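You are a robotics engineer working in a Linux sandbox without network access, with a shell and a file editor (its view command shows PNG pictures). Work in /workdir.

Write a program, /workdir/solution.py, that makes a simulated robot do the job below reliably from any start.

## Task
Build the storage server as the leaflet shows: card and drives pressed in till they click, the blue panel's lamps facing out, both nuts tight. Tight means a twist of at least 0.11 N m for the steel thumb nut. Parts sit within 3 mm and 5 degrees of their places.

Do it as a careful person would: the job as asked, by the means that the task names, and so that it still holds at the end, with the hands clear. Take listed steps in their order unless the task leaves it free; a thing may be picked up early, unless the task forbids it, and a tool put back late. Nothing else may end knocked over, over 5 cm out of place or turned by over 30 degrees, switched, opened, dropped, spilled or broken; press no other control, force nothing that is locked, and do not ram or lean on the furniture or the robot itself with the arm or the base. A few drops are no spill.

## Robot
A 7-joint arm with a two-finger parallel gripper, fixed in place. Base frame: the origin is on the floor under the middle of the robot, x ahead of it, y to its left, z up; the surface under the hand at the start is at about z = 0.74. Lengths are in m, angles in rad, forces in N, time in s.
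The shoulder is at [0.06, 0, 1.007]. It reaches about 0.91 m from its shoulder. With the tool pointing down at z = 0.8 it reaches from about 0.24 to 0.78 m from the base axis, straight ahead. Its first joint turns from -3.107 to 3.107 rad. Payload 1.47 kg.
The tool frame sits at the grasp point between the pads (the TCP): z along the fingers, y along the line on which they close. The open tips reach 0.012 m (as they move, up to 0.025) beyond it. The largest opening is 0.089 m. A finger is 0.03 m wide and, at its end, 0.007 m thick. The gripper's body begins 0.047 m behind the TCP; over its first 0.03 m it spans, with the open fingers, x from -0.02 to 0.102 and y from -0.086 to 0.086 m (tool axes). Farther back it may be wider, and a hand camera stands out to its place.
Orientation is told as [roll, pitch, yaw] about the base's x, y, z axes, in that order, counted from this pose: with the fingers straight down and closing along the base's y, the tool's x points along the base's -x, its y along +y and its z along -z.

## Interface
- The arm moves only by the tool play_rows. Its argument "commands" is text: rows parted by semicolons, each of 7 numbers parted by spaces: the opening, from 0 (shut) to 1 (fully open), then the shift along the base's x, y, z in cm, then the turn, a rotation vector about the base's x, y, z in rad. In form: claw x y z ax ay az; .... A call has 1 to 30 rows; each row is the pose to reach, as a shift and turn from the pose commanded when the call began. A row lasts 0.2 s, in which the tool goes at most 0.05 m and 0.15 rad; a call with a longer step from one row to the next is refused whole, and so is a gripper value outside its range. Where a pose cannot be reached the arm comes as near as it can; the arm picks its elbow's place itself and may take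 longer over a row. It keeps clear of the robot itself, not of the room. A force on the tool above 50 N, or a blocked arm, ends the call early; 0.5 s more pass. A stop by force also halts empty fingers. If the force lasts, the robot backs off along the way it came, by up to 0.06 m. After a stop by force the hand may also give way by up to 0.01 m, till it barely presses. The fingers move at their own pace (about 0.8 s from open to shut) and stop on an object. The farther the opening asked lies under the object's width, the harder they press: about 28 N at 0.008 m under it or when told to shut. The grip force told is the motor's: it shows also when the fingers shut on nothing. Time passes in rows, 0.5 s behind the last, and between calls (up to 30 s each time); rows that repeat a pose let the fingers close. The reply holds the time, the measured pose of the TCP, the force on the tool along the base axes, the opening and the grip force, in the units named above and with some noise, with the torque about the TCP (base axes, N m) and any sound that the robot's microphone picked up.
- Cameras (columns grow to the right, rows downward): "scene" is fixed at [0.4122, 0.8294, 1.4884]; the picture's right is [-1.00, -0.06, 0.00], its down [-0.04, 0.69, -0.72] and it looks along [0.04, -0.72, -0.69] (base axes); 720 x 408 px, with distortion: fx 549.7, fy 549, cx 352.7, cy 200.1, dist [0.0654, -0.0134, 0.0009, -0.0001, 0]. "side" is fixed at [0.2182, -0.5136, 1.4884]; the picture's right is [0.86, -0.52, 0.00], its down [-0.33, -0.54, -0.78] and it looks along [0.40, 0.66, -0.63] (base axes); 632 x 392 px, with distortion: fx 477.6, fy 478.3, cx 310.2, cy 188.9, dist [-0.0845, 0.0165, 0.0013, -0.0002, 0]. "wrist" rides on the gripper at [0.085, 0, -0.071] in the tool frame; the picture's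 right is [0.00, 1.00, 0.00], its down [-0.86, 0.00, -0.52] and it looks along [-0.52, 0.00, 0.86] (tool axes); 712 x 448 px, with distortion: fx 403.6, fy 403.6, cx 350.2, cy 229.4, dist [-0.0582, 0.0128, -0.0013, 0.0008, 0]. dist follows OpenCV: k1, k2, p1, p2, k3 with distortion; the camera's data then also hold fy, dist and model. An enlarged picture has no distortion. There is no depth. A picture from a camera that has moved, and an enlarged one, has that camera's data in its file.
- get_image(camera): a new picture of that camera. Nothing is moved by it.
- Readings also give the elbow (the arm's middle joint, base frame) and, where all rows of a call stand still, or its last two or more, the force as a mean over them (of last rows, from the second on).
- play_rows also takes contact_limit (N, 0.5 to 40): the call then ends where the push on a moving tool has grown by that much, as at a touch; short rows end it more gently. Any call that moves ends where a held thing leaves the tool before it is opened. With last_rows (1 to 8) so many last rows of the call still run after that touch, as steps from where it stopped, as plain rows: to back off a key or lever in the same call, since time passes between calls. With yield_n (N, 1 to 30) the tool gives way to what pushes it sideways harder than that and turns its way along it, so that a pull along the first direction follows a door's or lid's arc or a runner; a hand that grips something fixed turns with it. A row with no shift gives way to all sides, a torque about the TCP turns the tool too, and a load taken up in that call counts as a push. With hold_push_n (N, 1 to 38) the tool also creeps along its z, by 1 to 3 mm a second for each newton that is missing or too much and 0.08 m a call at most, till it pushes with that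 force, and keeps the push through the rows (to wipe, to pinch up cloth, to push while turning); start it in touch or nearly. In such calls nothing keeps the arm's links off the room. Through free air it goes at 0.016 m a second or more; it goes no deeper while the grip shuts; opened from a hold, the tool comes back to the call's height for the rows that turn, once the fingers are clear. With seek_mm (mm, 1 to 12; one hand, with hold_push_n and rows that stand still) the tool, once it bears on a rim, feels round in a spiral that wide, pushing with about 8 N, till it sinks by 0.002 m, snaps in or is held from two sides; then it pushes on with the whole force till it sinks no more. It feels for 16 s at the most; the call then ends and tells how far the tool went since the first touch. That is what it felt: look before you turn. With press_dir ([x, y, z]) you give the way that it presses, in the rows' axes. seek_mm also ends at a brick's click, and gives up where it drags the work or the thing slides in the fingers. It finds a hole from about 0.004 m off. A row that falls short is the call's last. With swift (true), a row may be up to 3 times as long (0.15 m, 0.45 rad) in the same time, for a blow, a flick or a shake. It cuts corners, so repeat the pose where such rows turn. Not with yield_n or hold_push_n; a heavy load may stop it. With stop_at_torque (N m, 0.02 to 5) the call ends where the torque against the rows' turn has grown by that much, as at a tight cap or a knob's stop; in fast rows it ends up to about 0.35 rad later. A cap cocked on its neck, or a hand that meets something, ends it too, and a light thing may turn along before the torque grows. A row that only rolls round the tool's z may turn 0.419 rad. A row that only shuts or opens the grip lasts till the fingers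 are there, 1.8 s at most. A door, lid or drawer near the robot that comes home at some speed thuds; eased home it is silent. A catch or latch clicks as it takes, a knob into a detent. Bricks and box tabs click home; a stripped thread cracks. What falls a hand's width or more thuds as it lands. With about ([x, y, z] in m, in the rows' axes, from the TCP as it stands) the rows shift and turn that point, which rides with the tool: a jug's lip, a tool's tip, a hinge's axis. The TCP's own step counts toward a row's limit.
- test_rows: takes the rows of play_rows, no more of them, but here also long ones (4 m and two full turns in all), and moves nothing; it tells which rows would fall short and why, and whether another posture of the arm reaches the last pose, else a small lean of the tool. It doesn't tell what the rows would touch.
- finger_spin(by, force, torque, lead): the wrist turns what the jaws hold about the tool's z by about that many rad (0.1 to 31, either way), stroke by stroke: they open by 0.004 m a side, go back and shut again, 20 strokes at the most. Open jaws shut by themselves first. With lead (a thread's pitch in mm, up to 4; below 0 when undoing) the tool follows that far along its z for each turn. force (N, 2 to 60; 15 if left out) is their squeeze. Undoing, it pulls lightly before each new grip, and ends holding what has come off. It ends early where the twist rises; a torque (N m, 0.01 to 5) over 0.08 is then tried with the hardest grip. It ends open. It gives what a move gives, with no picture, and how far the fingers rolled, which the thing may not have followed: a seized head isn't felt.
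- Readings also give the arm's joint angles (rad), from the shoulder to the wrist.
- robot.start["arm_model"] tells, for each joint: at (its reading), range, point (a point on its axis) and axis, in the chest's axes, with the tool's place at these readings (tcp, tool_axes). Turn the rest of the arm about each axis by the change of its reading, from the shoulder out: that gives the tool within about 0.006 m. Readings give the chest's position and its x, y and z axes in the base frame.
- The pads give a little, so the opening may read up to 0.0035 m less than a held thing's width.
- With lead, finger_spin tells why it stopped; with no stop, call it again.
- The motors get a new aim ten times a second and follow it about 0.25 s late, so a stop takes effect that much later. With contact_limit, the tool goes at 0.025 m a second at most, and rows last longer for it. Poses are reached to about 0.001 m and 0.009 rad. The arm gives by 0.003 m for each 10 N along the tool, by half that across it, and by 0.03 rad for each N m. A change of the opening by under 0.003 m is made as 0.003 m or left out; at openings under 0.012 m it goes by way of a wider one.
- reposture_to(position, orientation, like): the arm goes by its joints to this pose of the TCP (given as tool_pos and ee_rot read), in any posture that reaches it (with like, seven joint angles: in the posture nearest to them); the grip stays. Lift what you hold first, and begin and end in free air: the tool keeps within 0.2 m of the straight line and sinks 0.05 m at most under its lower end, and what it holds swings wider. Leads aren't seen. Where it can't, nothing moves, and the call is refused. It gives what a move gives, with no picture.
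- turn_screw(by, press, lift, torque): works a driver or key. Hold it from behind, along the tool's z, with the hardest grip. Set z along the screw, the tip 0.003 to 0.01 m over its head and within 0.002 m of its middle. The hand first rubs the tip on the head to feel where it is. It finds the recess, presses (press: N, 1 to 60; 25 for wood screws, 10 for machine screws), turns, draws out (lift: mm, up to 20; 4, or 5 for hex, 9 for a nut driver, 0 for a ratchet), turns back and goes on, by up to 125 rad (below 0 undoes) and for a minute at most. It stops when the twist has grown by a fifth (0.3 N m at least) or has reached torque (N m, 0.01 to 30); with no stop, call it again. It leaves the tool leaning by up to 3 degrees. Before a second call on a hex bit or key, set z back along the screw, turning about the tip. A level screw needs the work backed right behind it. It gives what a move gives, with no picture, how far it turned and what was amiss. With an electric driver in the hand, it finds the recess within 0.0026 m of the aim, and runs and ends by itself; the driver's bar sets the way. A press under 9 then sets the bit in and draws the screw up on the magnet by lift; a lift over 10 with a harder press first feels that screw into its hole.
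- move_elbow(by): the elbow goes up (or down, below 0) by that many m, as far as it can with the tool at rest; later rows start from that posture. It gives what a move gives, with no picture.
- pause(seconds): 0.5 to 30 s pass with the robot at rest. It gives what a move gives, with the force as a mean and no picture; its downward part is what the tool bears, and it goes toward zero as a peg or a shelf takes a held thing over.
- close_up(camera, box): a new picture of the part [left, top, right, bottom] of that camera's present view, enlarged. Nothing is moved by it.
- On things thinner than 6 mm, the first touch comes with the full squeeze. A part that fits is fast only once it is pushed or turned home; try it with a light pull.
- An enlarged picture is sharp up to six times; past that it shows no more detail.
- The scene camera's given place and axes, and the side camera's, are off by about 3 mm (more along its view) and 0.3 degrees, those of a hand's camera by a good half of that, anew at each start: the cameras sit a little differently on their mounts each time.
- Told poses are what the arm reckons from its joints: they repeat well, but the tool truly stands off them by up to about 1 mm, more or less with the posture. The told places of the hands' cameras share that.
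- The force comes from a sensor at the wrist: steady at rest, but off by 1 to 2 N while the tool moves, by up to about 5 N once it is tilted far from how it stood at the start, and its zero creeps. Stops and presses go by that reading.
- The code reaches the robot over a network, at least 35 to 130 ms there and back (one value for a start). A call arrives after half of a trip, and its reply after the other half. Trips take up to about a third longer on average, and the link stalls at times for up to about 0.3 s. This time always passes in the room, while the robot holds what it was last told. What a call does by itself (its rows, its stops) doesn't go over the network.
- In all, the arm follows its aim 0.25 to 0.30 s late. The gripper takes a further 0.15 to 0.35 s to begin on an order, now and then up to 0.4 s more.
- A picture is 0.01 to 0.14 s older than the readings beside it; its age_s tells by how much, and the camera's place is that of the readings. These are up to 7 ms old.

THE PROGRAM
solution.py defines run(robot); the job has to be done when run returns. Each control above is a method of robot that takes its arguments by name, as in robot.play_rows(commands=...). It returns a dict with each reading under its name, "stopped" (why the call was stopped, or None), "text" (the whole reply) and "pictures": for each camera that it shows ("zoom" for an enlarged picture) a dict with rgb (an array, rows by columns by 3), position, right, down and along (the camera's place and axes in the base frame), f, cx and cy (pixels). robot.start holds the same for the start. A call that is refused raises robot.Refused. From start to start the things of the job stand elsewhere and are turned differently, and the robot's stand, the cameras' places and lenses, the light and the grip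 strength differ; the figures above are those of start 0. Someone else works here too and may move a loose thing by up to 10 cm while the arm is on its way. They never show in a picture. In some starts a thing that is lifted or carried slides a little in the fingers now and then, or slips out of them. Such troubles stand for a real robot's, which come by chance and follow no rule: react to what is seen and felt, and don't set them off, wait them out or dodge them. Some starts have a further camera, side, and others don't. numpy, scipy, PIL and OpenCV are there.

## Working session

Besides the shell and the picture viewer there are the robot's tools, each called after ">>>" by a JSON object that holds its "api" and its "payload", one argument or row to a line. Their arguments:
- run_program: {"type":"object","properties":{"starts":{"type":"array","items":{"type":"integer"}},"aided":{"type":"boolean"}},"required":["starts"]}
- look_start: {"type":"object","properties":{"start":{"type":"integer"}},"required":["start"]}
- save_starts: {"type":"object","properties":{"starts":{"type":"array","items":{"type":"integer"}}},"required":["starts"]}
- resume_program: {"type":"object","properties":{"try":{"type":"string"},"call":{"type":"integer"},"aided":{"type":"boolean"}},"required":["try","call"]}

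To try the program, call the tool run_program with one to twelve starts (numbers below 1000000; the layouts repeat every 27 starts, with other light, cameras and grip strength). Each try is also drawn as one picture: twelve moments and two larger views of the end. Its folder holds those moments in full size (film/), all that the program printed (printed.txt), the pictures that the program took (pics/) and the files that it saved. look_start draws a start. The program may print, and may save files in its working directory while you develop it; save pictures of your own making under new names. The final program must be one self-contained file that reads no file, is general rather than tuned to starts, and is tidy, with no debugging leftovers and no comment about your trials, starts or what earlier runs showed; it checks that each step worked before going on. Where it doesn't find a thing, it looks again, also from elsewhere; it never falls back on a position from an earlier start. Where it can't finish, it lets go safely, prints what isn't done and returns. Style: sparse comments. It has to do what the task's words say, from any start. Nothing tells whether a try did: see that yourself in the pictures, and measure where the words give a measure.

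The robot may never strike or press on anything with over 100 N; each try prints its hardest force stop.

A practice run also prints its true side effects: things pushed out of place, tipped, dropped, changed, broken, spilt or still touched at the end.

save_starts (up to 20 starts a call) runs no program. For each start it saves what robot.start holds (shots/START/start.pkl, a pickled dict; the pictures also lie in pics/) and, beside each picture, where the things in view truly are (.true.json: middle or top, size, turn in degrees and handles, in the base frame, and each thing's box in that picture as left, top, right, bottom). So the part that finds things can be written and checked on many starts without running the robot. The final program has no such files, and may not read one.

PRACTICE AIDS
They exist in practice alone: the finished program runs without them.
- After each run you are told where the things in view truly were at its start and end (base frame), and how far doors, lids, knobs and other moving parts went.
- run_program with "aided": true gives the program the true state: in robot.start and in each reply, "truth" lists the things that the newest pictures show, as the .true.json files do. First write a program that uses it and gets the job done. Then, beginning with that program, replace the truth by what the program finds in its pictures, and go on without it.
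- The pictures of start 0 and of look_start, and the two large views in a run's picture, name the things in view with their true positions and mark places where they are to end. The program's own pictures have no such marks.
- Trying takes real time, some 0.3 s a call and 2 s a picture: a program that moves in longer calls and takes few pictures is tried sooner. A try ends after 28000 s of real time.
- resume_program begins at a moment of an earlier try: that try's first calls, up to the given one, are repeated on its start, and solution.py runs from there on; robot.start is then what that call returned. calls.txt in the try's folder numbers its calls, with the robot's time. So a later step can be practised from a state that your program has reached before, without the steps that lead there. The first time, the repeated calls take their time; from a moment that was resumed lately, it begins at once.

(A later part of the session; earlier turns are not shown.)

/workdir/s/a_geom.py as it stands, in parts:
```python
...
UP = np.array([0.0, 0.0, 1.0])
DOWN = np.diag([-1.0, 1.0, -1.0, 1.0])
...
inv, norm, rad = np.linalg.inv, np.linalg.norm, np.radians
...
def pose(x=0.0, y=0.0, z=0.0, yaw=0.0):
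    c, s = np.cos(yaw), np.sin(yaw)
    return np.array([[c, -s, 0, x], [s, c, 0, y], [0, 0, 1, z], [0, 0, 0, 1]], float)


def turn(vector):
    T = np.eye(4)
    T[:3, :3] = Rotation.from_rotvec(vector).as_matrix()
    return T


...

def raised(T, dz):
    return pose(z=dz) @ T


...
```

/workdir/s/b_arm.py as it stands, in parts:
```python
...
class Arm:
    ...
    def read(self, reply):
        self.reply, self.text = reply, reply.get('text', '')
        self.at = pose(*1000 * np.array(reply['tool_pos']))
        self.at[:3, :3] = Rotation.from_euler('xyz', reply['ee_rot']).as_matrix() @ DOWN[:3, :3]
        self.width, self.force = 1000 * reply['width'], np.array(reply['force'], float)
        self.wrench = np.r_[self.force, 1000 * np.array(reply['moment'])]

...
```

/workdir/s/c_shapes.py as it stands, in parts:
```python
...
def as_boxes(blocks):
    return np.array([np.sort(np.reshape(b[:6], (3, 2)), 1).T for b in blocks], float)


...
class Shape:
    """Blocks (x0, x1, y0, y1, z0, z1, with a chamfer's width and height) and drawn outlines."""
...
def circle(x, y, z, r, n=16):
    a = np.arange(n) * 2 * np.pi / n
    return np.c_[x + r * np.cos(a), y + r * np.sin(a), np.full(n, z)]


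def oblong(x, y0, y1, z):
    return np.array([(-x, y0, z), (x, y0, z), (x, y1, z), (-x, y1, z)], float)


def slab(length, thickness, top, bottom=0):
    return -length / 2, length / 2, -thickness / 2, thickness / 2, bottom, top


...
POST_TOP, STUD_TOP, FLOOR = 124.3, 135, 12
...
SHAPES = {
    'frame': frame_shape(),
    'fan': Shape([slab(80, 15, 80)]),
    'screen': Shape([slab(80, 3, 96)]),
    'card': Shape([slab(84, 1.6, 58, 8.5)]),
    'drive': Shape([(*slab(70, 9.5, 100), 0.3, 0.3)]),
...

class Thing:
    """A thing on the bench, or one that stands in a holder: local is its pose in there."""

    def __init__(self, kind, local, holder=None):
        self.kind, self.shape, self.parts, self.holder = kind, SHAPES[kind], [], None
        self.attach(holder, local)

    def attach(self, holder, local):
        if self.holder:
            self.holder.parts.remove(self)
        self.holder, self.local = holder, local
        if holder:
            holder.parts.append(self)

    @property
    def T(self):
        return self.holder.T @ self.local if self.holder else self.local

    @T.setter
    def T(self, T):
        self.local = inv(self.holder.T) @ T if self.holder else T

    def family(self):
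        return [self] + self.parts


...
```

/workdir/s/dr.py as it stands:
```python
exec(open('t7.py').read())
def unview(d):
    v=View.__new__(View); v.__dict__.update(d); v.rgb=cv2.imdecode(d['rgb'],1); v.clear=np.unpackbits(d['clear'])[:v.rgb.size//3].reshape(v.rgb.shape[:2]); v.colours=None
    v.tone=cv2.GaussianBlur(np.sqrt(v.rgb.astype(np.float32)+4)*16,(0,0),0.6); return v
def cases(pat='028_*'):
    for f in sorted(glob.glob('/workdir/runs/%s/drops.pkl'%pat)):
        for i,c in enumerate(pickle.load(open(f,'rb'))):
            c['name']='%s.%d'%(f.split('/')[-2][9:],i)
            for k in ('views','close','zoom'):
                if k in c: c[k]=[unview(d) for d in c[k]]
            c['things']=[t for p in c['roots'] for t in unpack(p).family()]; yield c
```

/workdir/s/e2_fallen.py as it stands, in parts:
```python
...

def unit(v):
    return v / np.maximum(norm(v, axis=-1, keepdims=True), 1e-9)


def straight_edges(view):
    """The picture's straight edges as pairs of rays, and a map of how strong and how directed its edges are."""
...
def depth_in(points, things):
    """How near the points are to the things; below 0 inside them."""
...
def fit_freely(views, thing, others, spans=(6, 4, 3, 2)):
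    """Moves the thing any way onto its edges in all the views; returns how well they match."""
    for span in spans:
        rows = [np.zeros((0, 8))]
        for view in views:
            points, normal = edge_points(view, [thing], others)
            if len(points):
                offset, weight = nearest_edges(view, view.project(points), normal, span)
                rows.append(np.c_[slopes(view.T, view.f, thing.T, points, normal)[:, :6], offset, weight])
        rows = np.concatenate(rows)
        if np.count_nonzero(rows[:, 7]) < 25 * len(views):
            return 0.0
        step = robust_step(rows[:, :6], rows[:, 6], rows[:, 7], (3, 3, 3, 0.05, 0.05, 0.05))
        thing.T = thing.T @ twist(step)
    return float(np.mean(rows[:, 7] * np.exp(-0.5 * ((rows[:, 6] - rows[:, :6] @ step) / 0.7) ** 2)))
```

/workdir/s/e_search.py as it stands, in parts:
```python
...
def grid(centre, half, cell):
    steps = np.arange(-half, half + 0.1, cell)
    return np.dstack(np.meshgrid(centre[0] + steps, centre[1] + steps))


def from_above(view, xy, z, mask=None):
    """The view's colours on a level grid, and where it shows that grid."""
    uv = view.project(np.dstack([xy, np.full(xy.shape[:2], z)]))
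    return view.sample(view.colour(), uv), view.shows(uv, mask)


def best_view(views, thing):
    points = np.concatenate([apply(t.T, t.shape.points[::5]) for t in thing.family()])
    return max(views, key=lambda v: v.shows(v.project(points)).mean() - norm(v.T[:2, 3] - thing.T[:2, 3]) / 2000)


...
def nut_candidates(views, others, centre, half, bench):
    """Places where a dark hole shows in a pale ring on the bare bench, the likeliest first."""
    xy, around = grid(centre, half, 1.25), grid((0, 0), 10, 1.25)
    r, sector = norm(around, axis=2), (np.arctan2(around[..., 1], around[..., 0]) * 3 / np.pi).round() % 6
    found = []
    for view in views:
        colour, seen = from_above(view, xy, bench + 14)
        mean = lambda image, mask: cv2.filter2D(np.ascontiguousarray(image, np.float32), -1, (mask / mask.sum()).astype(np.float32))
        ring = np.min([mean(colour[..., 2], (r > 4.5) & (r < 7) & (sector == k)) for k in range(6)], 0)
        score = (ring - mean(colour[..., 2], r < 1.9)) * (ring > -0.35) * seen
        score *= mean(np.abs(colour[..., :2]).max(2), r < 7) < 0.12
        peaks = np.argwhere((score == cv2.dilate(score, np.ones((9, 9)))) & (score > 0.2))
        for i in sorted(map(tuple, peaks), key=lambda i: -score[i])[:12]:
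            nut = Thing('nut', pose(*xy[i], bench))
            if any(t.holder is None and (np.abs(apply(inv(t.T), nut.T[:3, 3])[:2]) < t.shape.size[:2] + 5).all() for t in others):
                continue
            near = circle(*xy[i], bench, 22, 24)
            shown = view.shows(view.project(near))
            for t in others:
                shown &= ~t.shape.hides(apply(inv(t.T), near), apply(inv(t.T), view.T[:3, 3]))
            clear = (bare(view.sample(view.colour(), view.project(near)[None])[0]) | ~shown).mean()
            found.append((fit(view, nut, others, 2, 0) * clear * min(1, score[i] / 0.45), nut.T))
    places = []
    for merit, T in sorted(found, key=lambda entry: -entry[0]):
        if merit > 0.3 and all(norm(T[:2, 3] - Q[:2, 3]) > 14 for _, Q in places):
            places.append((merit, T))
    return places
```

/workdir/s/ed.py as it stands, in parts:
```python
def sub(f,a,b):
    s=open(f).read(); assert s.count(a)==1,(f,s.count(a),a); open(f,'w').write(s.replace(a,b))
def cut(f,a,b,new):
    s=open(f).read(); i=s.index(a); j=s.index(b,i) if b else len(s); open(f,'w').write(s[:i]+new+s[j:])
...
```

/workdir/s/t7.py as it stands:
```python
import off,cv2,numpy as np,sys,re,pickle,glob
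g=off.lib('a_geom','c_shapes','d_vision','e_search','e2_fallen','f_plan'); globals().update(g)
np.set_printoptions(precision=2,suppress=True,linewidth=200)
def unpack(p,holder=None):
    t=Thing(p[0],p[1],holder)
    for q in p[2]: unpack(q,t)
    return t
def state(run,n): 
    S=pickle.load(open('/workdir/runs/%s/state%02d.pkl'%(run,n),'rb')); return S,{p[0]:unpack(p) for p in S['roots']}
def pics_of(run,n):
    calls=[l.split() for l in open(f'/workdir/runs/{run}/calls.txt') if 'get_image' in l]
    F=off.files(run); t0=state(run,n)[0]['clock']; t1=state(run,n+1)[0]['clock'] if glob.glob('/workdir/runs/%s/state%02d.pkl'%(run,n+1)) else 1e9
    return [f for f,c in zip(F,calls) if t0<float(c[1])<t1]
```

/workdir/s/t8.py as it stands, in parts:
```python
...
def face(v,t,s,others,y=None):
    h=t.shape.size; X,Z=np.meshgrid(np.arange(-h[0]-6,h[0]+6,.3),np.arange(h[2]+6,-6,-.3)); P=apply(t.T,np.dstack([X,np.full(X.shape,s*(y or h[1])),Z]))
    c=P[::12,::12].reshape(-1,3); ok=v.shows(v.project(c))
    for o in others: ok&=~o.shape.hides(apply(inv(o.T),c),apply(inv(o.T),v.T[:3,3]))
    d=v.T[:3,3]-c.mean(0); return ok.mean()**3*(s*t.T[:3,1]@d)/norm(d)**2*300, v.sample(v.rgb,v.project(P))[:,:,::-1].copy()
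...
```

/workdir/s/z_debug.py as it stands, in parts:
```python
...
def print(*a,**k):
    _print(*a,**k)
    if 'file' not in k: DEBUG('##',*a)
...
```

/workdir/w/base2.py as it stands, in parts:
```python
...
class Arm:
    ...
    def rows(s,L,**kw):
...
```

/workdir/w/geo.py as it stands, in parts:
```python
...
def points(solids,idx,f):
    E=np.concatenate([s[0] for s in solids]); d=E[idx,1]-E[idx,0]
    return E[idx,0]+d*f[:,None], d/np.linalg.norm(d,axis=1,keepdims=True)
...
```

View /workdir/w/a.png

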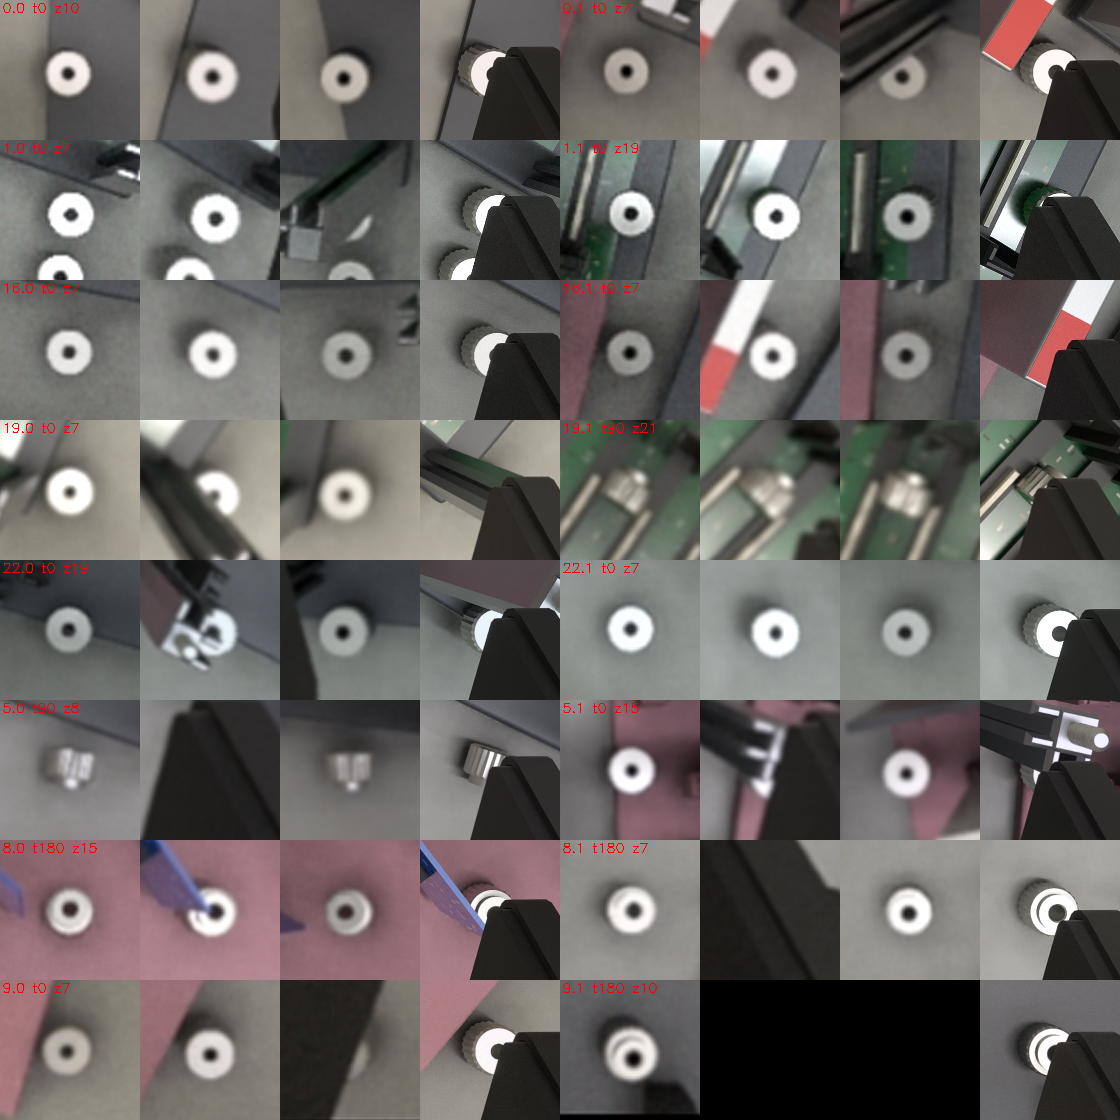

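```bash
cd /workdir/s; mkdir -p old/v30; cp *.py old/v30/; cat ed.py; python3 - <<'EOF'
exec(open('ed.py').read())
sub('a_geom.py','''def raised(T, dz):''','''def unit(v):
    return v / np.maximum(norm(v, axis=-1, keepdims=True), 1e-9)


def raised(T, dz):''')
sub('e2_fallen.py','''def unit(v):
    return v / np.maximum(norm(v, axis=-1, keepdims=True), 1e-9)


''','')
sub('c_shapes.py','''

class Thing:''','''

def on_face(loop):
    """An outline drawn in the level plane, stood up on a slab's face."""
    return loop[:, [0, 2, 1]]


class RoundNut(Shape):
    """The nut as it looks from any side: its rims, and its flanks where the view grazes them."""

    def __init__(self):
        rims = [circle(0, 0, z, r, round(3.4 * r) + 3) for z, r in ((14, 2.8), (14, 8.4), (4, 8.6), (0, 6.3), (0, 2.8))]
        flanks = np.concatenate([circle(0, 0, z, r, 24) for z, r in ((1, 6.3), (3, 6.3), (5, 8.9), (7, 8.9), (9, 8.9), (11, 8.9), (13, 8.9))])
        self.points = np.concatenate(rims + [flanks])
        self.along = np.concatenate([unit(np.cross(UP, rim)) for rim in rims] + [0 * flanks + UP])
        self.boxes, self.size = as_boxes([slab(18, 9, 14, 4), slab(9, 18, 14, 4), slab(12.6, 12.6, 14)]), SHAPES['nut'].size

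    def hides(self, points, eye):
        way = unit(eye - points)
        ray = points[:, None] + way[:, None] * np.arange(0.5, 24)[:, None]
        r, z = norm(ray[..., :2], axis=2), ray[..., 2]
        flank = ~np.isin(points[:, 2].round(1), (0, 4, 14))
        grazed = np.abs((unit(points[:, :2]) * unit(way[:, :2])).sum(1)) < 0.13
        return ((r < np.where(z > 4, 8.3, 6)) & (np.abs(z - 7) < 6.9)).any(1) | flank & ~grazed


# with the details that tell which way round a fallen part lies
MARKED = {
    'fan': Shape([slab(80, 15, 80)], [on_face(circle(0, 40, y, r, 2 * round(r))) for y, r in ((-7.5, 12.5), (7.5, 16), (-7.5, 38), (7.5, 38))]),
    'screen': Shape([slab(80, 3, 96)], [on_face(oblong(35, 5, 78, y)) for y in (-1.5, 1.5)]),
    'card': Shape([slab(84, 1.6, 58, 8.5), slab(40, 1.3, 57.8), (-4, 20, -7.2, -0.8, 17, 41)]),
    'drive': Shape([slab(70, 9.5, 100)], [on_face(oblong(29, *z, -4.75)) for z in ((22.5, 75), (75, 93))]),
    'nut': RoundNut(),
}


class Thing:''')
open('e2_fallen.py','a').write('''

def support(point, things, bench):
    """The height of the surface under the point."""
    column = np.array([(*point[:2], z) for z in np.arange(point[2], bench, -0.5)] + [(*point[:2], bench)])
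    return column[np.r_[depth_in(column, things)[:-1] < 0.1, True].argmax(), 2]


def nut_spots(views, things, centre, half, bench, floorplan):
    """Places with a pale grey spot of a nut's size, which weren't taken before, the likeliest first."""
    xy, r, found = grid(centre, half, 1.5), norm(grid((0, 0), 15, 1.5), axis=2), []
    for level in bench + np.array([15, 24, POST_TOP + 16]):
        scores = []
        for view in views:
            colour, seen = from_above(view, xy, level)
            light = colour[..., 2] - 2 * np.abs(colour[..., :2]).max(2)
            inner = local_mean(light, r < 7)
            rough = np.sqrt(np.maximum(local_mean(light ** 2, r < 7) - inner ** 2, 0))
            around = local_mean(light, (r > 10.5) & (r < 15))
            scores.append(np.where(seen, np.minimum(inner + rough - around, 0.6), 0.1))
        score = np.mean(scores, 0).astype(np.float32)
        for i in map(tuple, np.argwhere((score == cv2.dilate(score, np.ones((9, 9)))) & (score > 0.15))):
            found.append((score[i], np.r_[xy[i], level]))
    return found
''')
sub('e_search.py','''def best_view(''','''def local_mean(image, mask):
    return cv2.filter2D(np.ascontiguousarray(image, np.float32), -1, (mask / mask.sum()).astype(np.float32))


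def best_view(''')
sub('e_search.py','''        mean = lambda image, mask: cv2.filter2D(np.ascontiguousarray(image, np.float32), -1, (mask / mask.sum()).astype(np.float32))
''','')
s=open('e_search.py').read().replace('[mean(','[local_mean(').replace('- mean(','- local_mean(').replace('*= mean(','*= local_mean('); open('e_search.py','w').write(s)
EOF
grep -n "mean(" e_search.py | head -20
cat > t15.py <<'EOF'
exec(open('dr.py').read())
for c in cases('037_*'):
    if c['kind']!='nut': continue
    f=nut_spots(c['views'],c['things'],c['T'][:3,3],280,c['bench'],None); f.sort(key=lambda e:-e[0])
    k=[i for i,(s,p) in enumerate(f) if norm(p[:2]-c['at'][:2])<6]
    print(c['name'],'tilt',c['tilt'],'moved',round(norm(c['at'][:2]-c['T'][:2,3])),len(f),[(i,round(float(f[i][0]),2),round(norm(f[i][1][:2]-c['at'][:2]),1)) for i in k],[round(float(s),2) for s,p in f[:8]])
EOF
python3 t15.py
```

```text
def sub(f,a,b):
    s=open(f).read(); assert s.count(a)==1,(f,s.count(a),a); open(f,'w').write(s.replace(a,b))
def cut(f,a,b,new):
    s=open(f).read(); i=s.index(a); j=s.index(b,i) if b else len(s); open(f,'w').write(s[:i]+new+s[j:])
A,B,C,D,E,P,G=[n+'.py' for n in ('a_geom','b_arm','c_shapes','d_vision','e_search','f_plan','g_build')]
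46:def local_mean(image, mask):
52:    return max(views, key=lambda v: v.shows(v.project(points)).mean() - norm(v.T[:2, 3] - thing.T[:2, 3]) / 2000)
96:                    match *= 0.6 + 0.4 * min(1, 2 * (view.sample(view.colour(), view.project(face))[..., 1] > 0.2).mean())
111:        ring = np.min([local_mean(colour[..., 2], (r > 4.5) & (r < 7) & (sector == k)) for k in range(6)], 0)
112:        score = (ring - local_mean(colour[..., 2], r < 1.9)) * (ring > -0.35) * seen
113:        score *= local_mean(np.abs(colour[..., :2]).max(2), r < 7) < 0.12
123:            clear = (bare(view.sample(view.colour(), view.project(near)[None])[0]) | ~shown).mean()
0.0 tilt 0 moved 39 7033 [(1, 0.6, np.float64(5.5)), (2, 0.6, np.float64(4.6)), (3, 0.6, np.float64(4.2)), (4, 0.6, np.float64(4.3)), (5, 0.6, np.float64(4.8)), (7, 0.6, np.float64(5.7)), (8, 0.6, np.float64(4.4)), (9, 0.6, np.float64(3.4)), (10, 0.6, np.float64(2.7)), (11, 0.6, np.float64(2.8)), (12, 0.6, np.float64(3.6)), (13, 0.6, np.float64(4.8)), (15, 0.6, np.float64(5.2)), (16, 0.6, np.float64(3.7)), (17, 0.6, np.float64(2.4)), (18, 0.6, np.float64(1.3)), (19, 0.6, np.float64(1.5)), (20, 0.6, np.float64(2.7)), (21, 0.6, np.float64(4.1)), (22, 0.6, np.float64(5.6)), (24, 0.6, np.float64(5.1)), (25, 0.6, np.float64(3.6)), (26, 0.6, np.float64(2.1)), (27, 0.6, np.float64(0.6)), (28, 0.6, np.float64(1.0)), (29, 0.6, np.float64(2.5)), (30, 0.6, np.float64(4.0)), (31, 0.6, np.float64(5.5)), (33, 0.6, np.float64(5.4)), (34, 0.6, np.float64(4.0)), (35, 0.6, np.float64(2.8)), (36, 0.6, np.float64(1.9)), (37, 0.6, np.float64(2.1)), (38, 0.6, np.float64(3.1)), (39, 0.6, np.float64(4.4)), (40, 0.6, np.float64(5.8)), (42, 0.6, np.float64(4.9)), (43, 0.6, np.float64(3.9)), (44, 0.6, np.float64(3.4)), (45, 0.6, np.float64(3.5)), (46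, 0.6, np.float64(4.1)), (47, 0.6, np.float64(5.2)), (49, 0.6, np.float64(5.3)), (50, 0.6, np.float64(4.9)), (51, 0.6, np.float64(4.9)), (52, 0.6, np.float64(5.4)), (56, 0.6, np.float64(3.7)), (57, 0.6, np.float64(1.3)), (58, 0.6, np.float64(2.7)), (59, 0.6, np.float64(3.6)), (60, 0.6, np.float64(2.1)), (61, 0.6, np.float64(0.6)), (62, 0.6, np.float64(1.0)), (63, 0.6, np.float64(2.5)), (64, 0.6, np.float64(4.0)), (65, 0.6, np.float64(2.8)), (66, 0.6, np.float64(1.9)), (67, 0.6, np.float64(2.1)), (68, 0.6, np.float64(3.1)), (69, 0.6, np.float64(3.9)), (70, 0.6, np.float64(3.4)), (71, 0.6, np.float64(3.5))] [0.6, 0.6, 0.6, 0.6, 0.6, 0.6, 0.6, 0.6]
0.1 tilt 0 moved 14 5788 [(824, 0.59, np.float64(1.0)), (838, 0.56, np.float64(1.0)), (2871, 0.26, np.float64(3.3))] [0.6, 0.6, 0.6, 0.6, 0.6, 0.6, 0.6, 0.6]
1.0 tilt 0 moved 20 6395 [(39, 0.6, np.float64(3.3)), (40, 0.6, np.float64(2.9)), (49, 0.6, np.float64(2.1)), (50, 0.6, np.float64(1.4)), (58, 0.6, np.float64(1.6)), (218, 0.6, np.float64(2.9)), (219, 0.6, np.float64(3.2)), (234, 0.6, np.float64(1.4))] [0.6, 0.6, 0.6, 0.6, 0.6, 0.6, 0.6, 0.6]
1.1 tilt 0 moved 19 3380 [(1, 0.6, np.float64(5.3)), (2, 0.6, np.float64(4.9)), (3, 0.6, np.float64(4.9)), (4, 0.6, np.float64(5.3)), (7, 0.6, np.float64(5.0)), (8, 0.6, np.float64(4.0)), (9, 0.6, np.float64(3.4)), (10, 0.6, np.float64(3.4)), (11, 0.6, np.float64(4.0)), (14, 0.6, np.float64(5.5)), (15, 0.6, np.float64(4.1)), (16, 0.6, np.float64(2.9)), (17, 0.6, np.float64(1.9)), (18, 0.6, np.float64(2.0)), (20, 0.6, np.float64(5.2)), (21, 0.6, np.float64(3.7)), (22, 0.6, np.float64(2.2)), (23, 0.6, np.float64(0.8)), (24, 0.6, np.float64(5.4)), (25, 0.6, np.float64(3.9)), (26, 0.6, np.float64(2.5)), (34, 0.6, np.float64(5.3)), (35, 0.6, np.float64(4.9)), (36, 0.6, np.float64(4.9)), (37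, 0.6, np.float64(5.3)), (39, 0.6, np.float64(5.0)), (40, 0.6, np.float64(4.0)), (41, 0.6, np.float64(3.4)), (42, 0.6, np.float64(3.4)), (43, 0.6, np.float64(4.0)), (44, 0.6, np.float64(5.0)), (46, 0.6, np.float64(5.5)), (47, 0.6, np.float64(4.1)), (48, 0.6, np.float64(2.9)), (49, 0.6, np.float64(1.9)), (50, 0.6, np.float64(2.0)), (51, 0.6, np.float64(2.9)), (52, 0.6, np.float64(4.2)), (54, 0.6, np.float64(5.2)), (55, 0.6, np.float64(3.7)), (56, 0.6, np.float64(2.2)), (57, 0.6, np.float64(0.8)), (58, 0.6, np.float64(0.8)), (59, 0.6, np.float64(2.3)), (60, 0.6, np.float64(3.8)), (61, 0.6, np.float64(5.4)), (62, 0.6, np.float64(3.9)), (63, 0.6, np.float64(2.5)), (64, 0.6, np.float64(1.4)), (65, 0.6, np.float64(1.4)), (66, 0.6, np.float64(2.6)), (67, 0.6, np.float64(5.9)), (68, 0.6, np.float64(4.6)), (69, 0.6, np.float64(3.5)), (70, 0.6, np.float64(2.8)), (71, 0.6, np.float64(2.8)), (729, 0.34, np.float64(2.5))] [0.6, 0.6, 0.6, 0.6, 0.6, 0.6, 0.6, 0.6]
16.0 tilt 0 moved 17 6373 [(224, 0.6, np.float64(2.4)), (225, 0.6, np.float64(1.5)), (235, 0.6, np.float64(1.9)), (236, 0.6, np.float64(0.4)), (726, 0.57, np.float64(1.5))] [0.6, 0.6, 0.6, 0.6, 0.6, 0.6, 0.6, 0.6]
16.1 tilt 0 moved 22 3922 [(0, 0.6, np.float64(5.0)), (1, 0.6, np.float64(3.7)), (2, 0.6, np.float64(2.5)), (3, 0.6, np.float64(2.0)), (4, 0.6, np.float64(2.5)), (5, 0.6, np.float64(4.6)), (6, 0.6, np.float64(3.1)), (7, 0.6, np.float64(1.6)), (8, 0.6, np.float64(0.5)), (9, 0.6, np.float64(1.5)), (10, 0.6, np.float64(4.7)), (11, 0.6, np.float64(3.2)), (12, 0.6, np.float64(1.8)), (13, 0.6, np.float64(1.0)), (14, 0.6, np.float64(1.7)), (15, 0.6, np.float64(3.9)), (16, 0.6, np.float64(2.9)), (17, 0.6, np.float64(2.5)), (18, 0.6, np.float64(2.9)), (19, 0.6, np.float64(4.3)), (20, 0.6, np.float64(4.0)), (21, 0.6, np.float64(5.3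)), (22, 0.6, np.float64(4.7)), (23, 0.6, np.float64(3.8)), (24, 0.6, np.float64(3.5)), (25, 0.6, np.float64(3.7)), (26, 0.6, np.float64(2.5)), (27, 0.6, np.float64(2.0)), (28, 0.6, np.float64(1.6)), (29, 0.6, np.float64(0.5)), (30, 0.6, np.float64(1.8))] [0.6, 0.6, 0.6, 0.6, 0.6, 0.6, 0.6, 0.6]
19.0 tilt 0 moved 27 4607 [(0, 0.6, np.float64(2.9)), (1, 0.6, np.float64(3.1)), (2, 0.6, np.float64(3.5)), (3, 0.6, np.float64(2.2)), (4, 0.6, np.float64(1.4)), (5, 0.6, np.float64(1.9)), (6, 0.6, np.float64(3.1)), (7, 0.6, np.float64(3.3)), (8, 0.6, np.float64(1.8)), (9, 0.6, np.float64(0.3)), (10, 0.6, np.float64(1.3)), (11, 0.6, np.float64(2.7)), (12, 0.6, np.float64(4.2)), (13, 0.6, np.float64(3.6)), (14, 0.6, np.float64(2.4)), (15, 0.6, np.float64(1.6)), (16, 0.6, np.float64(2.0)), (17, 0.6, np.float64(3.2)), (18, 0.6, np.float64(4.5)), (19, 0.6, np.float64(3.6)), (20, 0.6, np.float64(3.1)), (21, 0.6, np.float64(3.4)), (22, 0.6, np.float64(4.2)), (23, 0.6, np.float64(4.9)), (24, 0.6, np.float64(4.6)), (25, 0.6, np.float64(4.8)), (26, 0.6, np.float64(5.4)), (27, 0.6, np.float64(1.4)), (28, 0.6, np.float64(0.3)), (29, 0.6, np.float64(1.3)), (30, 0.6, np.float64(1.6)), (31, 0.6, np.float64(2.0)), (1727, 0.25, np.float64(3.4))] [0.6, 0.6, 0.6, 0.6, 0.6, 0.6, 0.6, 0.6]
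19.1 tilt 90 moved 43 4758 [(0, 0.6, np.float64(1.9)), (1, 0.6, np.float64(1.2)), (2, 0.6, np.float64(1.9)), (3, 0.6, np.float64(3.0)), (4, 0.6, np.float64(3.5)), (5, 0.6, np.float64(2.4)), (6, 0.6, np.float64(3.3)), (7, 0.6, np.float64(3.6)), (47, 0.5, np.float64(5.9))] [0.6, 0.6, 0.6, 0.6, 0.6, 0.6, 0.6, 0.6]
22.0 tilt 0 moved 33 6569 [(525, 0.6, np.float64(3.6)), (526, 0.6, np.float64(3.3)), (527, 0.6, np.float64(2.3)), (528, 0.6, np.float64(1.8)), (529, 0.6, np.float64(1.4)), (530, 0.6, np.float64(0.4)), (531, 0.6, np.float64(1.7)), (532, 0.6, np.float64(2.0)), (983, 0.6, np.float64(5.6)), (984, 0.6, np.float64(5.0)), (985, 0.6, np.float64(4.8)), (986, 0.6, np.float64(5.5)), (987, 0.6, np.float64(4.4)), (988, 0.6, np.float64(3.6)), (989, 0.6, np.float64(3.3)), (990, 0.6, np.float64(4.7)), (991, 0.6, np.float64(3.4)), (992, 0.6, np.float64(2.3)), (993, 0.6, np.float64(1.8)), (994, 0.6, np.float64(4.3)), (995, 0.6, np.float64(2.9)), (996, 0.6, np.float64(1.4)), (997, 0.6, np.float64(3.1)), (998, 0.6, np.float64(1.8)), (999, 0.6, np.float64(3.0))] [0.6, 0.6, 0.6, 0.6, 0.6, 0.6, 0.6, 0.6]
22.1 tilt 0 moved 1 6658 [(532, 0.58, np.float64(0.6)), (543, 0.51, np.float64(1.0)), (2652, 0.34, np.float64(5.5))] [0.6, 0.6, 0.6, 0.6, 0.6, 0.6, 0.6, 0.6]
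5.0 tilt 90 moved 62 6510 [(1132, 0.49, np.float64(4.9)), (1136, 0.48, np.float64(3.1))] [0.6, 0.6, 0.6, 0.6, 0.6, 0.6, 0.6, 0.6]
5.1 tilt 0 moved 48 4869 [(105, 0.5, np.float64(5.9)), (106, 0.5, np.float64(5.9)), (111, 0.5, np.float64(5.7)), (112, 0.5, np.float64(4.9)), (113, 0.5, np.float64(4.4)), (114, 0.5, np.float64(4.4)), (115, 0.5, np.float64(4.9)), (116, 0.5, np.float64(5.7)), (118, 0.5, np.float64(6.0)), (119, 0.5, np.float64(4.7)), (120, 0.5, np.float64(3.6)), (121, 0.5, np.float64(2.9)), (122, 0.5, np.float64(2.9)), (123, 0.5, np.float64(3.6)), (124, 0.5, np.float64(4.7)), (125, 0.5, np.float64(5.9)), (127, 0.5, np.float64(5.4)), (128, 0.5, np.float64(4.0)), (129, 0.5, np.float64(2.6)), (130, 0.5, np.float64(1.5)), (131, 0.5, np.float64(1.5)), (132, 0.5, np.float64(2.6)), (133, 0.5, np.float64(4.0)), (134, 0.5, np.float64(5.4)), (136, 0.5, np.float64(5.3)), (137, 0.5, np.float64(3.8)), (138, 0.5, np.float64(2.3)), (139, 0.5, np.float64(0.8)), (140, 0.5, np.float64(0.8)), (141, 0.5, np.float64(2.2)), (142, 0.5, np.float64(3.7)), (143, 0.5, np.float64(5.2)), (145, 0.5, np.float64(4.1)), (146, 0.5, np.float64(2.8)), (147, 0.5, np.float64(1.9)), (148, 0.5, np.float64(1.8)), (149, 0.5, np.float64(2.8)), (150, 0.5, np.float64(4.1)), (151, 0.5, np.float64(5.5)), (153, 0.5, np.float64(3.9)), (154, 0.5, np.float64(3.3)), (155, 0.5, np.float64(3.3)), (156, 0.5, np.float64(3.9)), (157, 0.5, np.float64(4.9)), (159, 0.5, np.float64(4.7)), (160, 0.5, np.float64(5.2)), (343, 0.5, np.float64(5.9)), (344, 0.5, np.float64(5.9)), (350, 0.5, np.float64(5.7)), (351, 0.5, np.float64(4.9)), (352, 0.5, np.float64(4.4)), (353, 0.5, np.float64(4.4)), (354, 0.5, np.float64(4.9)), (355, 0.5, np.float64(5.7)), (359, 0.5, np.float64(6.0)), (360, 0.5, np.float64(4.7)), (361, 0.5, np.float64(3.6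)), (362, 0.5, np.float64(2.9)), (363, 0.5, np.float64(2.9)), (364, 0.5, np.float64(3.6)), (365, 0.5, np.float64(4.7)), (366, 0.5, np.float64(5.9)), (369, 0.5, np.float64(5.4)), (370, 0.5, np.float64(4.0)), (371, 0.5, np.float64(2.6)), (372, 0.5, np.float64(1.5)), (373, 0.5, np.float64(1.5)), (374, 0.5, np.float64(2.6)), (375, 0.5, np.float64(4.0)), (376, 0.5, np.float64(5.4)), (378, 0.5, np.float64(5.3)), (379, 0.5, np.float64(3.8)), (380, 0.5, np.float64(2.3)), (381, 0.5, np.float64(0.8)), (382, 0.5, np.float64(0.8)), (383, 0.5, np.float64(2.2)), (384, 0.5, np.float64(3.7)), (386, 0.5, np.float64(5.5)), (387, 0.5, np.float64(4.1)), (388, 0.5, np.float64(2.8)), (389, 0.5, np.float64(1.9)), (390, 0.5, np.float64(1.8)), (391, 0.5, np.float64(2.8)), (392, 0.5, np.float64(4.1)), (393, 0.5, np.float64(4.9)), (394, 0.5, np.float64(3.9)), (395, 0.5, np.float64(3.3)), (396, 0.5, np.float64(3.3)), (397, 0.5, np.float64(3.9))] [0.6, 0.6, 0.6, 0.6, 0.6, 0.6, 0.6, 0.6]
8.0 tilt 180 moved 80 5487 [(229, 0.6, np.float64(5.2)), (230, 0.6, np.float64(5.0)), (231, 0.6, np.float64(5.2)), (232, 0.6, np.float64(5.8)), (233, 0.6, np.float64(4.6)), (234, 0.6, np.float64(3.8)), (235, 0.6, np.float64(3.5)), (236, 0.6, np.float64(3.8)), (237, 0.6, np.float64(4.6)), (238, 0.6, np.float64(5.7)), (239, 0.6, np.float64(4.9)), (240, 0.6, np.float64(3.6)), (241, 0.6, np.float64(2.5)), (242, 0.6, np.float64(2.0)), (243, 0.6, np.float64(2.5)), (244, 0.6, np.float64(3.6)), (245, 0.6, np.float64(4.9)), (246, 0.6, np.float64(4.5)), (247, 0.6, np.float64(3.0)), (248, 0.6, np.float64(1.6)), (249, 0.6, np.float64(0.5)), (250, 0.6, np.float64(1.6)), (251, 0.6, np.float64(3.0)), (252, 0.6, np.float64(4.5)), (253, 0.6, np.float64(3.2)), (254, 0.6, np.float64(1.8)), (255, 0.6, np.float64(1.0)), (256, 0.6, np.float64(1.8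)), (257, 0.6, np.float64(3.2)), (258, 0.6, np.float64(4.6)), (259, 0.6, np.float64(3.9)), (260, 0.6, np.float64(2.9)), (261, 0.6, np.float64(2.5)), (262, 0.6, np.float64(3.0)), (263, 0.6, np.float64(3.9)), (264, 0.6, np.float64(5.2)), (265, 0.6, np.float64(4.3)), (266, 0.6, np.float64(4.0)), (267, 0.6, np.float64(4.3)), (394, 0.6, np.float64(5.8)), (395, 0.6, np.float64(5.2)), (396, 0.6, np.float64(5.0)), (398, 0.6, np.float64(5.7)), (399, 0.6, np.float64(4.6)), (400, 0.6, np.float64(3.8)), (401, 0.6, np.float64(3.5)), (402, 0.6, np.float64(3.8)), (404, 0.6, np.float64(4.9)), (405, 0.6, np.float64(3.6)), (406, 0.6, np.float64(2.5)), (407, 0.6, np.float64(2.0)), (408, 0.6, np.float64(2.5)), (409, 0.6, np.float64(4.5)), (410, 0.6, np.float64(3.0)), (411, 0.6, np.float64(1.6)), (412, 0.6, np.float64(0.5))] [0.6, 0.6, 0.6, 0.6, 0.6, 0.6, 0.6, 0.6]
8.1 tilt 180 moved 119 5565 [(423, 0.49, np.float64(1.7)), (448, 0.41, np.float64(3.8)), (5364, 0.2, np.float64(1.6))] [0.6, 0.6, 0.6, 0.6, 0.6, 0.6, 0.6, 0.6]
9.0 tilt 0 moved 119 5475 [(413, 0.5, np.float64(1.5)), (414, 0.5, np.float64(1.6)), (415, 0.5, np.float64(2.7)), (416, 0.5, np.float64(0.7)), (417, 0.5, np.float64(0.8)), (418, 0.5, np.float64(2.3)), (419, 0.5, np.float64(1.8)), (420, 0.5, np.float64(1.8)), (421, 0.5, np.float64(2.9)), (574, 0.5, np.float64(2.3))] [0.6, 0.6, 0.6, 0.6, 0.6, 0.6, 0.6, 0.6]
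9.1 tilt 180 moved 229 5033 [(1461, 0.2, np.float64(5.8)), (1462, 0.2, np.float64(5.4)), (1463, 0.2, np.float64(5.4)), (1464, 0.2, np.float64(5.9)), (1471, 0.2, np.float64(5.3)), (1472, 0.2, np.float64(4.4)), (1473, 0.2, np.float64(3.9)), (1474, 0.2, np.float64(4.0)), (1475, 0.2, np.float64(4.6)), (1476, 0.2, np.float64(5.5)), (1481, 0.2, np.float64(5.6)), (1482, 0.2, np.float64(4.3)), (1483, 0.2, np.float64(3.2)), (1484, 0.2, np.float64(2.4)), (1485, 0.2, np.float64(2.5)), (1486, 0.2, np.float64(3.4)), (1487, 0.2, np.float64(4.6)), (1488, 0.2, np.float64(5.9)), (1494, 0.2, np.float64(5.2)), (1495, 0.2, np.float64(3.7)), (1496, 0.2, np.float64(2.3)), (1497, 0.2, np.float64(1.0)), (1498, 0.2, np.float64(1.3)), (1499, 0.2, np.float64(2.6)), (1500, 0.2, np.float64(4.0)), (1501, 0.2, np.float64(5.5)), (1507, 0.2, np.float64(5.1)), (1508, 0.2, np.float64(3.6)), (1509, 0.2, np.float64(2.2)), (1510, 0.2, np.float64(0.9)), (1511, 0.2, np.float64(1.1)), (1512, 0.2, np.float64(2.5)), (1513, 0.2, np.float64(4.0)), (1514, 0.2, np.float64(5.5)), (1520, 0.2, np.float64(5.5)), (1521, 0.2, np.float64(4.2)), (1522, 0.2, np.float64(3.0)), (1523, 0.2, np.float64(2.2)), (1524, 0.2, np.float64(2.3)), (1525, 0.2, np.float64(3.2)), (1526, 0.2, np.float64(4.5)), (1527, 0.2, np.float64(5.8)), (1533, 0.2, np.float64(5.1)), (1534, 0.2, np.float64(4.2)), (1535, 0.2, np.float64(3.7)), (1536, 0.2, np.float64(3.7)), (1537, 0.2, np.float64(4.4)), (1538, 0.2, np.float64(5.3)), (1546, 0.2, np.float64(5.5)), (1547, 0.2, np.float64(5.2)), (1548, 0.2, np.float64(5.2)), (1549, 0.2, np.float64(5.7)), (1728, 0.2, np.float64(5.8)), (1729, 0.2, np.float64(5.4)), (1730, 0.2, np.float64(5.4)), (1731, 0.2, np.float64(5.9)), (1736, 0.2, np.float64(5.3)), (1737, 0.2, np.float64(4.4)), (1738, 0.2, np.float64(3.9)), (1739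, 0.2, np.float64(4.0)), (1740, 0.2, np.float64(4.6)), (1741, 0.2, np.float64(5.5)), (1746, 0.2, np.float64(5.6)), (1747, 0.2, np.float64(4.3)), (1748, 0.2, np.float64(3.2)), (1749, 0.2, np.float64(2.4)), (1750, 0.2, np.float64(2.5)), (1751, 0.2, np.float64(3.4)), (1752, 0.2, np.float64(4.6)), (1753, 0.2, np.float64(5.9)), (1758, 0.2, np.float64(5.2)), (1759, 0.2, np.float64(3.7)), (1760, 0.2, np.float64(2.3)), (1761, 0.2, np.float64(1.0)), (1762, 0.2, np.float64(1.3)), (1763, 0.2, np.float64(2.6)), (1764, 0.2, np.float64(4.0)), (1765, 0.2, np.float64(5.5)), (1770, 0.2, np.float64(5.1)), (1771, 0.2, np.float64(3.6)), (1772, 0.2, np.float64(2.2)), (1773, 0.2, np.float64(0.9)), (1774, 0.2, np.float64(1.1)), (1775, 0.2, np.float64(2.5)), (1776, 0.2, np.float64(4.0)), (1777, 0.2, np.float64(5.5)), (1782, 0.2, np.float64(5.5)), (1783, 0.2, np.float64(4.2)), (1784, 0.2, np.float64(3.0)), (1785, 0.2, np.float64(2.2)), (1786, 0.2, np.float64(2.3)), (1787, 0.2, np.float64(3.2)), (1788, 0.2, np.float64(4.5)), (1789, 0.2, np.float64(5.8)), (1795, 0.2, np.float64(5.1)), (1796, 0.2, np.float64(4.2)), (1797, 0.2, np.float64(3.7)), (1798, 0.2, np.float64(3.7)), (1799, 0.2, np.float64(4.4)), (1800, 0.2, np.float64(5.3)), (1808, 0.2, np.float64(5.5)), (1809, 0.2, np.float64(5.2)), (1810, 0.2, np.float64(5.2)), (1811, 0.2, np.float64(5.7))] [0.6, 0.6, 0.6, 0.6, 0.6, 0.6, 0.6, 0.6]
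```

```bash
cd /workdir/s; python3 - <<'EOF'
exec(open('ed.py').read())
cut('e2_fallen.py','def nut_spots(',None,'''def nut_spots(views, things, centre, half, bench):
    """Places where the views agree on a pale grey spot of a nut's size, with their merits."""
    xy, around, found = grid(centre, half, 1.5), grid((0, 0), 15, 1.5), []
    r, sector = norm(around, axis=2), (np.arctan2(around[..., 1], around[..., 0]) * 4 / np.pi).round() % 8
    for level in bench + np.array([15, 24, POST_TOP + 16]):
        scores = []
        for view in views:
            colour, seen = from_above(view, xy, level)
            pale = np.exp(3 * (colour[..., 2] - 2 * np.abs(colour[..., :2]).max(2)))
            rim = np.sort([local_mean(pale, (r > 11) & (r < 15) & (sector == k)) for k in range(8)], 0)[-2]
            score = np.log(local_mean(pale, r < 7.5) + 0.03) - np.log(rim + 0.03)
            scores.append(np.where(seen, np.tanh(np.maximum(score, 0)), 0.15))
        score = np.mean(scores, 0).astype(np.float32)
        for i in map(tuple, np.argwhere((score == cv2.dilate(score, np.ones((9, 9)))) & (score > 0.17))):
            p = np.r_[xy[i], level - 4]
            p[2] = support(p, things, bench)
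            if level - p[2] < 26 and depth_in(p[None] + 8 * UP, things) > 4:
                found.append((score[i], p))
    return found
''')
EOF
cat > t15.py <<'EOF'
exec(open('dr.py').read())
for c in cases('037_*'):
    if c['kind']!='nut': continue
    f=nut_spots(c['views'],c['things'],c['T'][:3,3],280,c['bench']); f.sort(key=lambda e:-e[0])
    k=[i for i,(s,p) in enumerate(f) if norm(p[:2]-c['at'][:2])<6]
    F=np.unpackbits(c['foreign'])[:449*449].reshape(449,449); fo=lambda p:F[tuple(np.clip((p[:2]-c['origin'])/2.5,0,448).round().astype(int)[::-1])]
    print(c['name'],'tilt',c['tilt'],'moved',round(norm(c['at'][:2]-c['T'][:2,3])),len(f),['#%d %.2f e%.1f z%.0f'%(i,f[i][0],norm(f[i][1][:2]-c['at'][:2]),f[i][1][2]-740) for i in k[:2]],' '.join('%.2f%s'%(s,'f'*fo(p)) for s,p in f[:8]))
EOF
python3 t15.py | cut -c1-200
```

```text
0.0 tilt 0 moved 39 48 ['#0 0.91 e0.6 z2', '#1 0.86 e0.6 z2'] 0.91 0.86 0.61 0.60 0.59 0.58 0.40f 0.39
0.1 tilt 0 moved 14 68 ['#2 0.72 e1.0 z-1', '#6 0.62 e1.0 z-1'] 0.86 0.81 0.72 0.69 0.65 0.63 0.62 0.60
1.0 tilt 0 moved 20 48 ['#2 0.82 e3.4 z-2', '#5 0.70 e2.1 z-2'] 0.89 0.83 0.82 0.75 0.73 0.70 0.64 0.62
1.1 tilt 0 moved 19 51 ['#0 0.96 e0.8 z10', '#1 0.84 e2.9 z9'] 0.96 0.84 0.72 0.67 0.67 0.59 0.55 0.51
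16.0 tilt 0 moved 17 54 ['#2 0.83 e0.4 z-2', '#6 0.71 e1.5 z-2'] 0.87 0.86 0.83 0.80 0.77 0.77 0.71 0.71
16.1 tilt 0 moved 22 77 ['#0 0.87 e1.6 z-2', '#1 0.78 e0.5 z-2'] 0.87 0.78 0.60 0.59 0.51 0.51 0.51 0.50
19.0 tilt 0 moved 27 32 ['#1 0.74 e1.3 z-1', '#5 0.63 e1.9 z-1'] 0.76 0.74 0.73 0.72 0.66 0.63 0.42 0.30
19.1 tilt 90 moved 43 46 ['#0 0.76 e1.9 z11', '#1 0.72 e1.9 z10'] 0.76 0.72 0.55 0.52 0.52 0.50 0.49 0.49
22.0 tilt 0 moved 33 66 ['#6 0.74 e1.8 z11', '#10 0.58 e3.2 z10'] 0.91 0.90 0.84 0.84 0.81 0.74 0.74 0.70
22.1 tilt 0 moved 1 56 ['#1 0.75 e0.6 z-1', '#3 0.61 e1.0 z-1'] 0.88 0.75 0.74 0.61 0.61 0.60 0.59 0.59
5.0 tilt 90 moved 62 77 ['#6 0.58 e3.1 z-1', '#8 0.51 e1.6 z-1'] 0.84 0.80 0.74 0.62 0.62 0.59 0.58 0.51
5.1 tilt 0 moved 48 69 ['#0 0.79 e0.8 z6', '#1 0.78 e1.5 z6'] 0.79 0.78 0.67 0.57 0.56 0.56 0.48 0.47
8.0 tilt 180 moved 80 58 ['#0 0.96 e0.5 z7', '#1 0.95 e2.5 z7'] 0.96 0.95 0.85 0.67 0.46 0.44 0.43 0.40
8.1 tilt 180 moved 119 71 ['#1 0.60 e0.9 z-1', '#4 0.47 e3.1 z-1'] 0.72 0.60 0.56 0.52 0.47 0.42 0.42 0.40
9.0 tilt 0 moved 119 72 ['#4 0.64 e1.8 z-1', '#8 0.58 e2.3 z-1'] 0.79 0.78 0.70 0.66 0.64 0.64 0.64 0.63
9.1 tilt 180 moved 229 60 ['#6 0.32 e1.1 z2', '#7 0.32 e3.2 z2'] 0.72 0.68 0.64 0.53 0.51 0.47 0.32 0.32
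```

```bash
cd /workdir/s; python3 - <<'EOF'
exec(open('ed.py').read())
sub('e2_fallen.py','''    return float(np.mean(rows[:, 7] * np.exp(-0.5 * ((rows[:, 6] - rows[:, :6] @ step) / 0.7) ** 2)))
''','''    match = rows[:, 7] * np.exp(-0.5 * ((rows[:, 6] - rows[:, :6] @ step) / 0.7) ** 2)
    return (match - 0.28).sum(), match.mean()
''')
sub('e2_fallen.py','''            return 0.0
        step''','''            return -np.inf, 0.0
        step''')
sub('e2_fallen.py','25 * len(views)','12 * len(views)')
open('e2_fallen.py','a').write('''

def nut_poses(p, count):
    """A nut that stands at p, is upside down there, or lies in one of count ways."""
    lying = [pose(*p + 9 * UP, yaw) @ turn([0, np.pi / 2, 0]) @ pose(z=-8) for yaw in np.arange(count) * 2 * np.pi / count]
    return [pose(*p), pose(*p + 14 * UP) @ DOWN] + lying
''')
EOF
cat > t15.py <<'EOF'
exec(open('dr.py').read())
import time
for n,c in enumerate([c for c in cases('037_*') if c['kind']=='nut']):
    if n%2!=int(sys.argv[1]): continue
    t0=time.time(); F=nut_spots(c['views'],c['things'],c['T'][:3,3],280,c['bench']); F.sort(key=lambda e:-e[0]); f=[]
    for s,p in F:
        if all(norm(p-q)>10 for _,q in f): f.append((s,p))
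    t=Thing('nut',pose()); t.shape=MARKED['nut']; out=[]
    for s,p in f[:8]:
        near=[o for o in c['things'] if norm(o.T[:2,3]-p[:2])<200]; R=[]
        for k,T in enumerate(nut_poses(p,8)):
            t.T=T; R.append((*fit_freely(c['views'],t,near,(3,2,2)),k))
        e,m,k=max(R); out.append('%s%.2f/%.2f:%d'%('*'*int(norm(p[:2]-c['at'][:2])<6),s,m,k))
    print(c['name'],'t%d'%c['tilt'],' '.join(out),'%.0fs'%(time.time()-t0),flush=True)
EOF
(python3 t15.py 0 > o1.txt & python3 t15.py 1 > o2.txt; wait); cat o1.txt o2.txt | cut -c1-200
```

```text
0.0 t0 *0.91/0.61:0 0.61/0.26:6 0.60/0.33:8 0.59/0.25:5 0.58/0.30:2 0.40/0.14:6 0.39/0.31:1 0.33/0.26:6 15s
1.0 t0 0.89/0.30:8 0.83/0.46:1 *0.82/0.62:0 0.75/0.33:8 0.64/0.35:2 0.62/0.34:2 0.56/0.34:4 0.40/0.34:2 16s
16.0 t0 0.87/0.28:2 0.86/0.30:8 *0.83/0.59:0 0.80/0.31:8 0.77/0.30:6 0.77/0.29:6 0.71/0.28:2 0.70/0.29:6 16s
19.0 t0 0.76/0.23:8 *0.74/0.56:0 0.73/0.20:0 0.72/0.25:4 0.66/0.26:2 0.42/0.28:2 0.30/0.00:9 0.27/0.18:4 15s
22.0 t0 0.91/0.27:2 0.90/0.28:2 0.84/0.34:6 0.84/0.23:2 0.81/0.43:1 0.74/0.32:6 *0.74/0.59:0 0.62/0.39:8 18s
5.0 t90 0.84/0.29:1 0.80/0.30:8 0.74/0.25:6 0.62/0.25:8 0.62/0.29:8 0.59/0.42:1 *0.58/0.42:2 0.36/0.00:9 17s
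8.0 t180 *0.96/0.48:1 0.85/0.29:2 0.67/0.36:2 0.46/0.31:8 0.44/0.33:8 0.43/0.19:2 0.40/0.31:8 0.38/0.00:9 16s
9.0 t0 0.79/0.25:8 0.78/0.24:4 0.70/0.30:1 0.66/0.26:8 *0.64/0.59:0 0.64/0.27:8 0.64/0.34:2 0.63/0.28:8 18s
0.1 t0 0.86/0.28:2 0.81/0.30:2 *0.72/0.56:0 0.69/0.30:2 0.65/0.31:4 0.63/0.25:4 0.60/0.30:6 0.38/0.28:8 17s
1.1 t0 *0.96/0.64:0 0.72/0.63:0 0.67/0.32:6 0.59/0.27:8 0.55/0.32:8 0.51/0.29:8 0.50/0.33:2 0.46/0.31:8 16s
16.1 t0 *0.87/0.60:0 0.60/0.60:0 0.51/0.31:2 0.51/0.30:6 0.51/0.30:2 0.50/0.36:4 0.48/0.39:4 0.48/0.32:6 15s
19.1 t90 *0.76/0.38:2 0.55/0.29:6 0.52/0.26:6 0.52/0.32:8 0.50/0.57:0 0.49/0.32:8 0.49/0.27:4 0.30/0.00:9 16s
22.1 t0 0.88/0.60:0 *0.75/0.60:0 0.61/0.31:6 0.60/0.30:2 0.59/0.34:2 0.59/0.31:2 0.58/0.26:8 0.57/0.28:8 16s
5.1 t0 *0.79/0.59:0 0.67/0.25:8 0.57/0.26:4 0.56/0.32:6 0.56/0.25:8 0.48/0.30:6 0.47/0.28:8 0.45/0.42:2 18s
8.1 t180 0.72/0.34:1 *0.60/0.52:1 0.56/0.36:6 0.52/0.32:8 0.42/0.46:1 0.40/0.28:4 0.40/0.28:0 0.39/0.29:8 17s
9.1 t180 0.72/0.33:6 0.68/0.26:4 0.64/0.25:8 0.53/0.31:6 0.51/0.24:8 0.47/0.30:8 *0.32/0.64:0 0.31/0.35:6 16s
```

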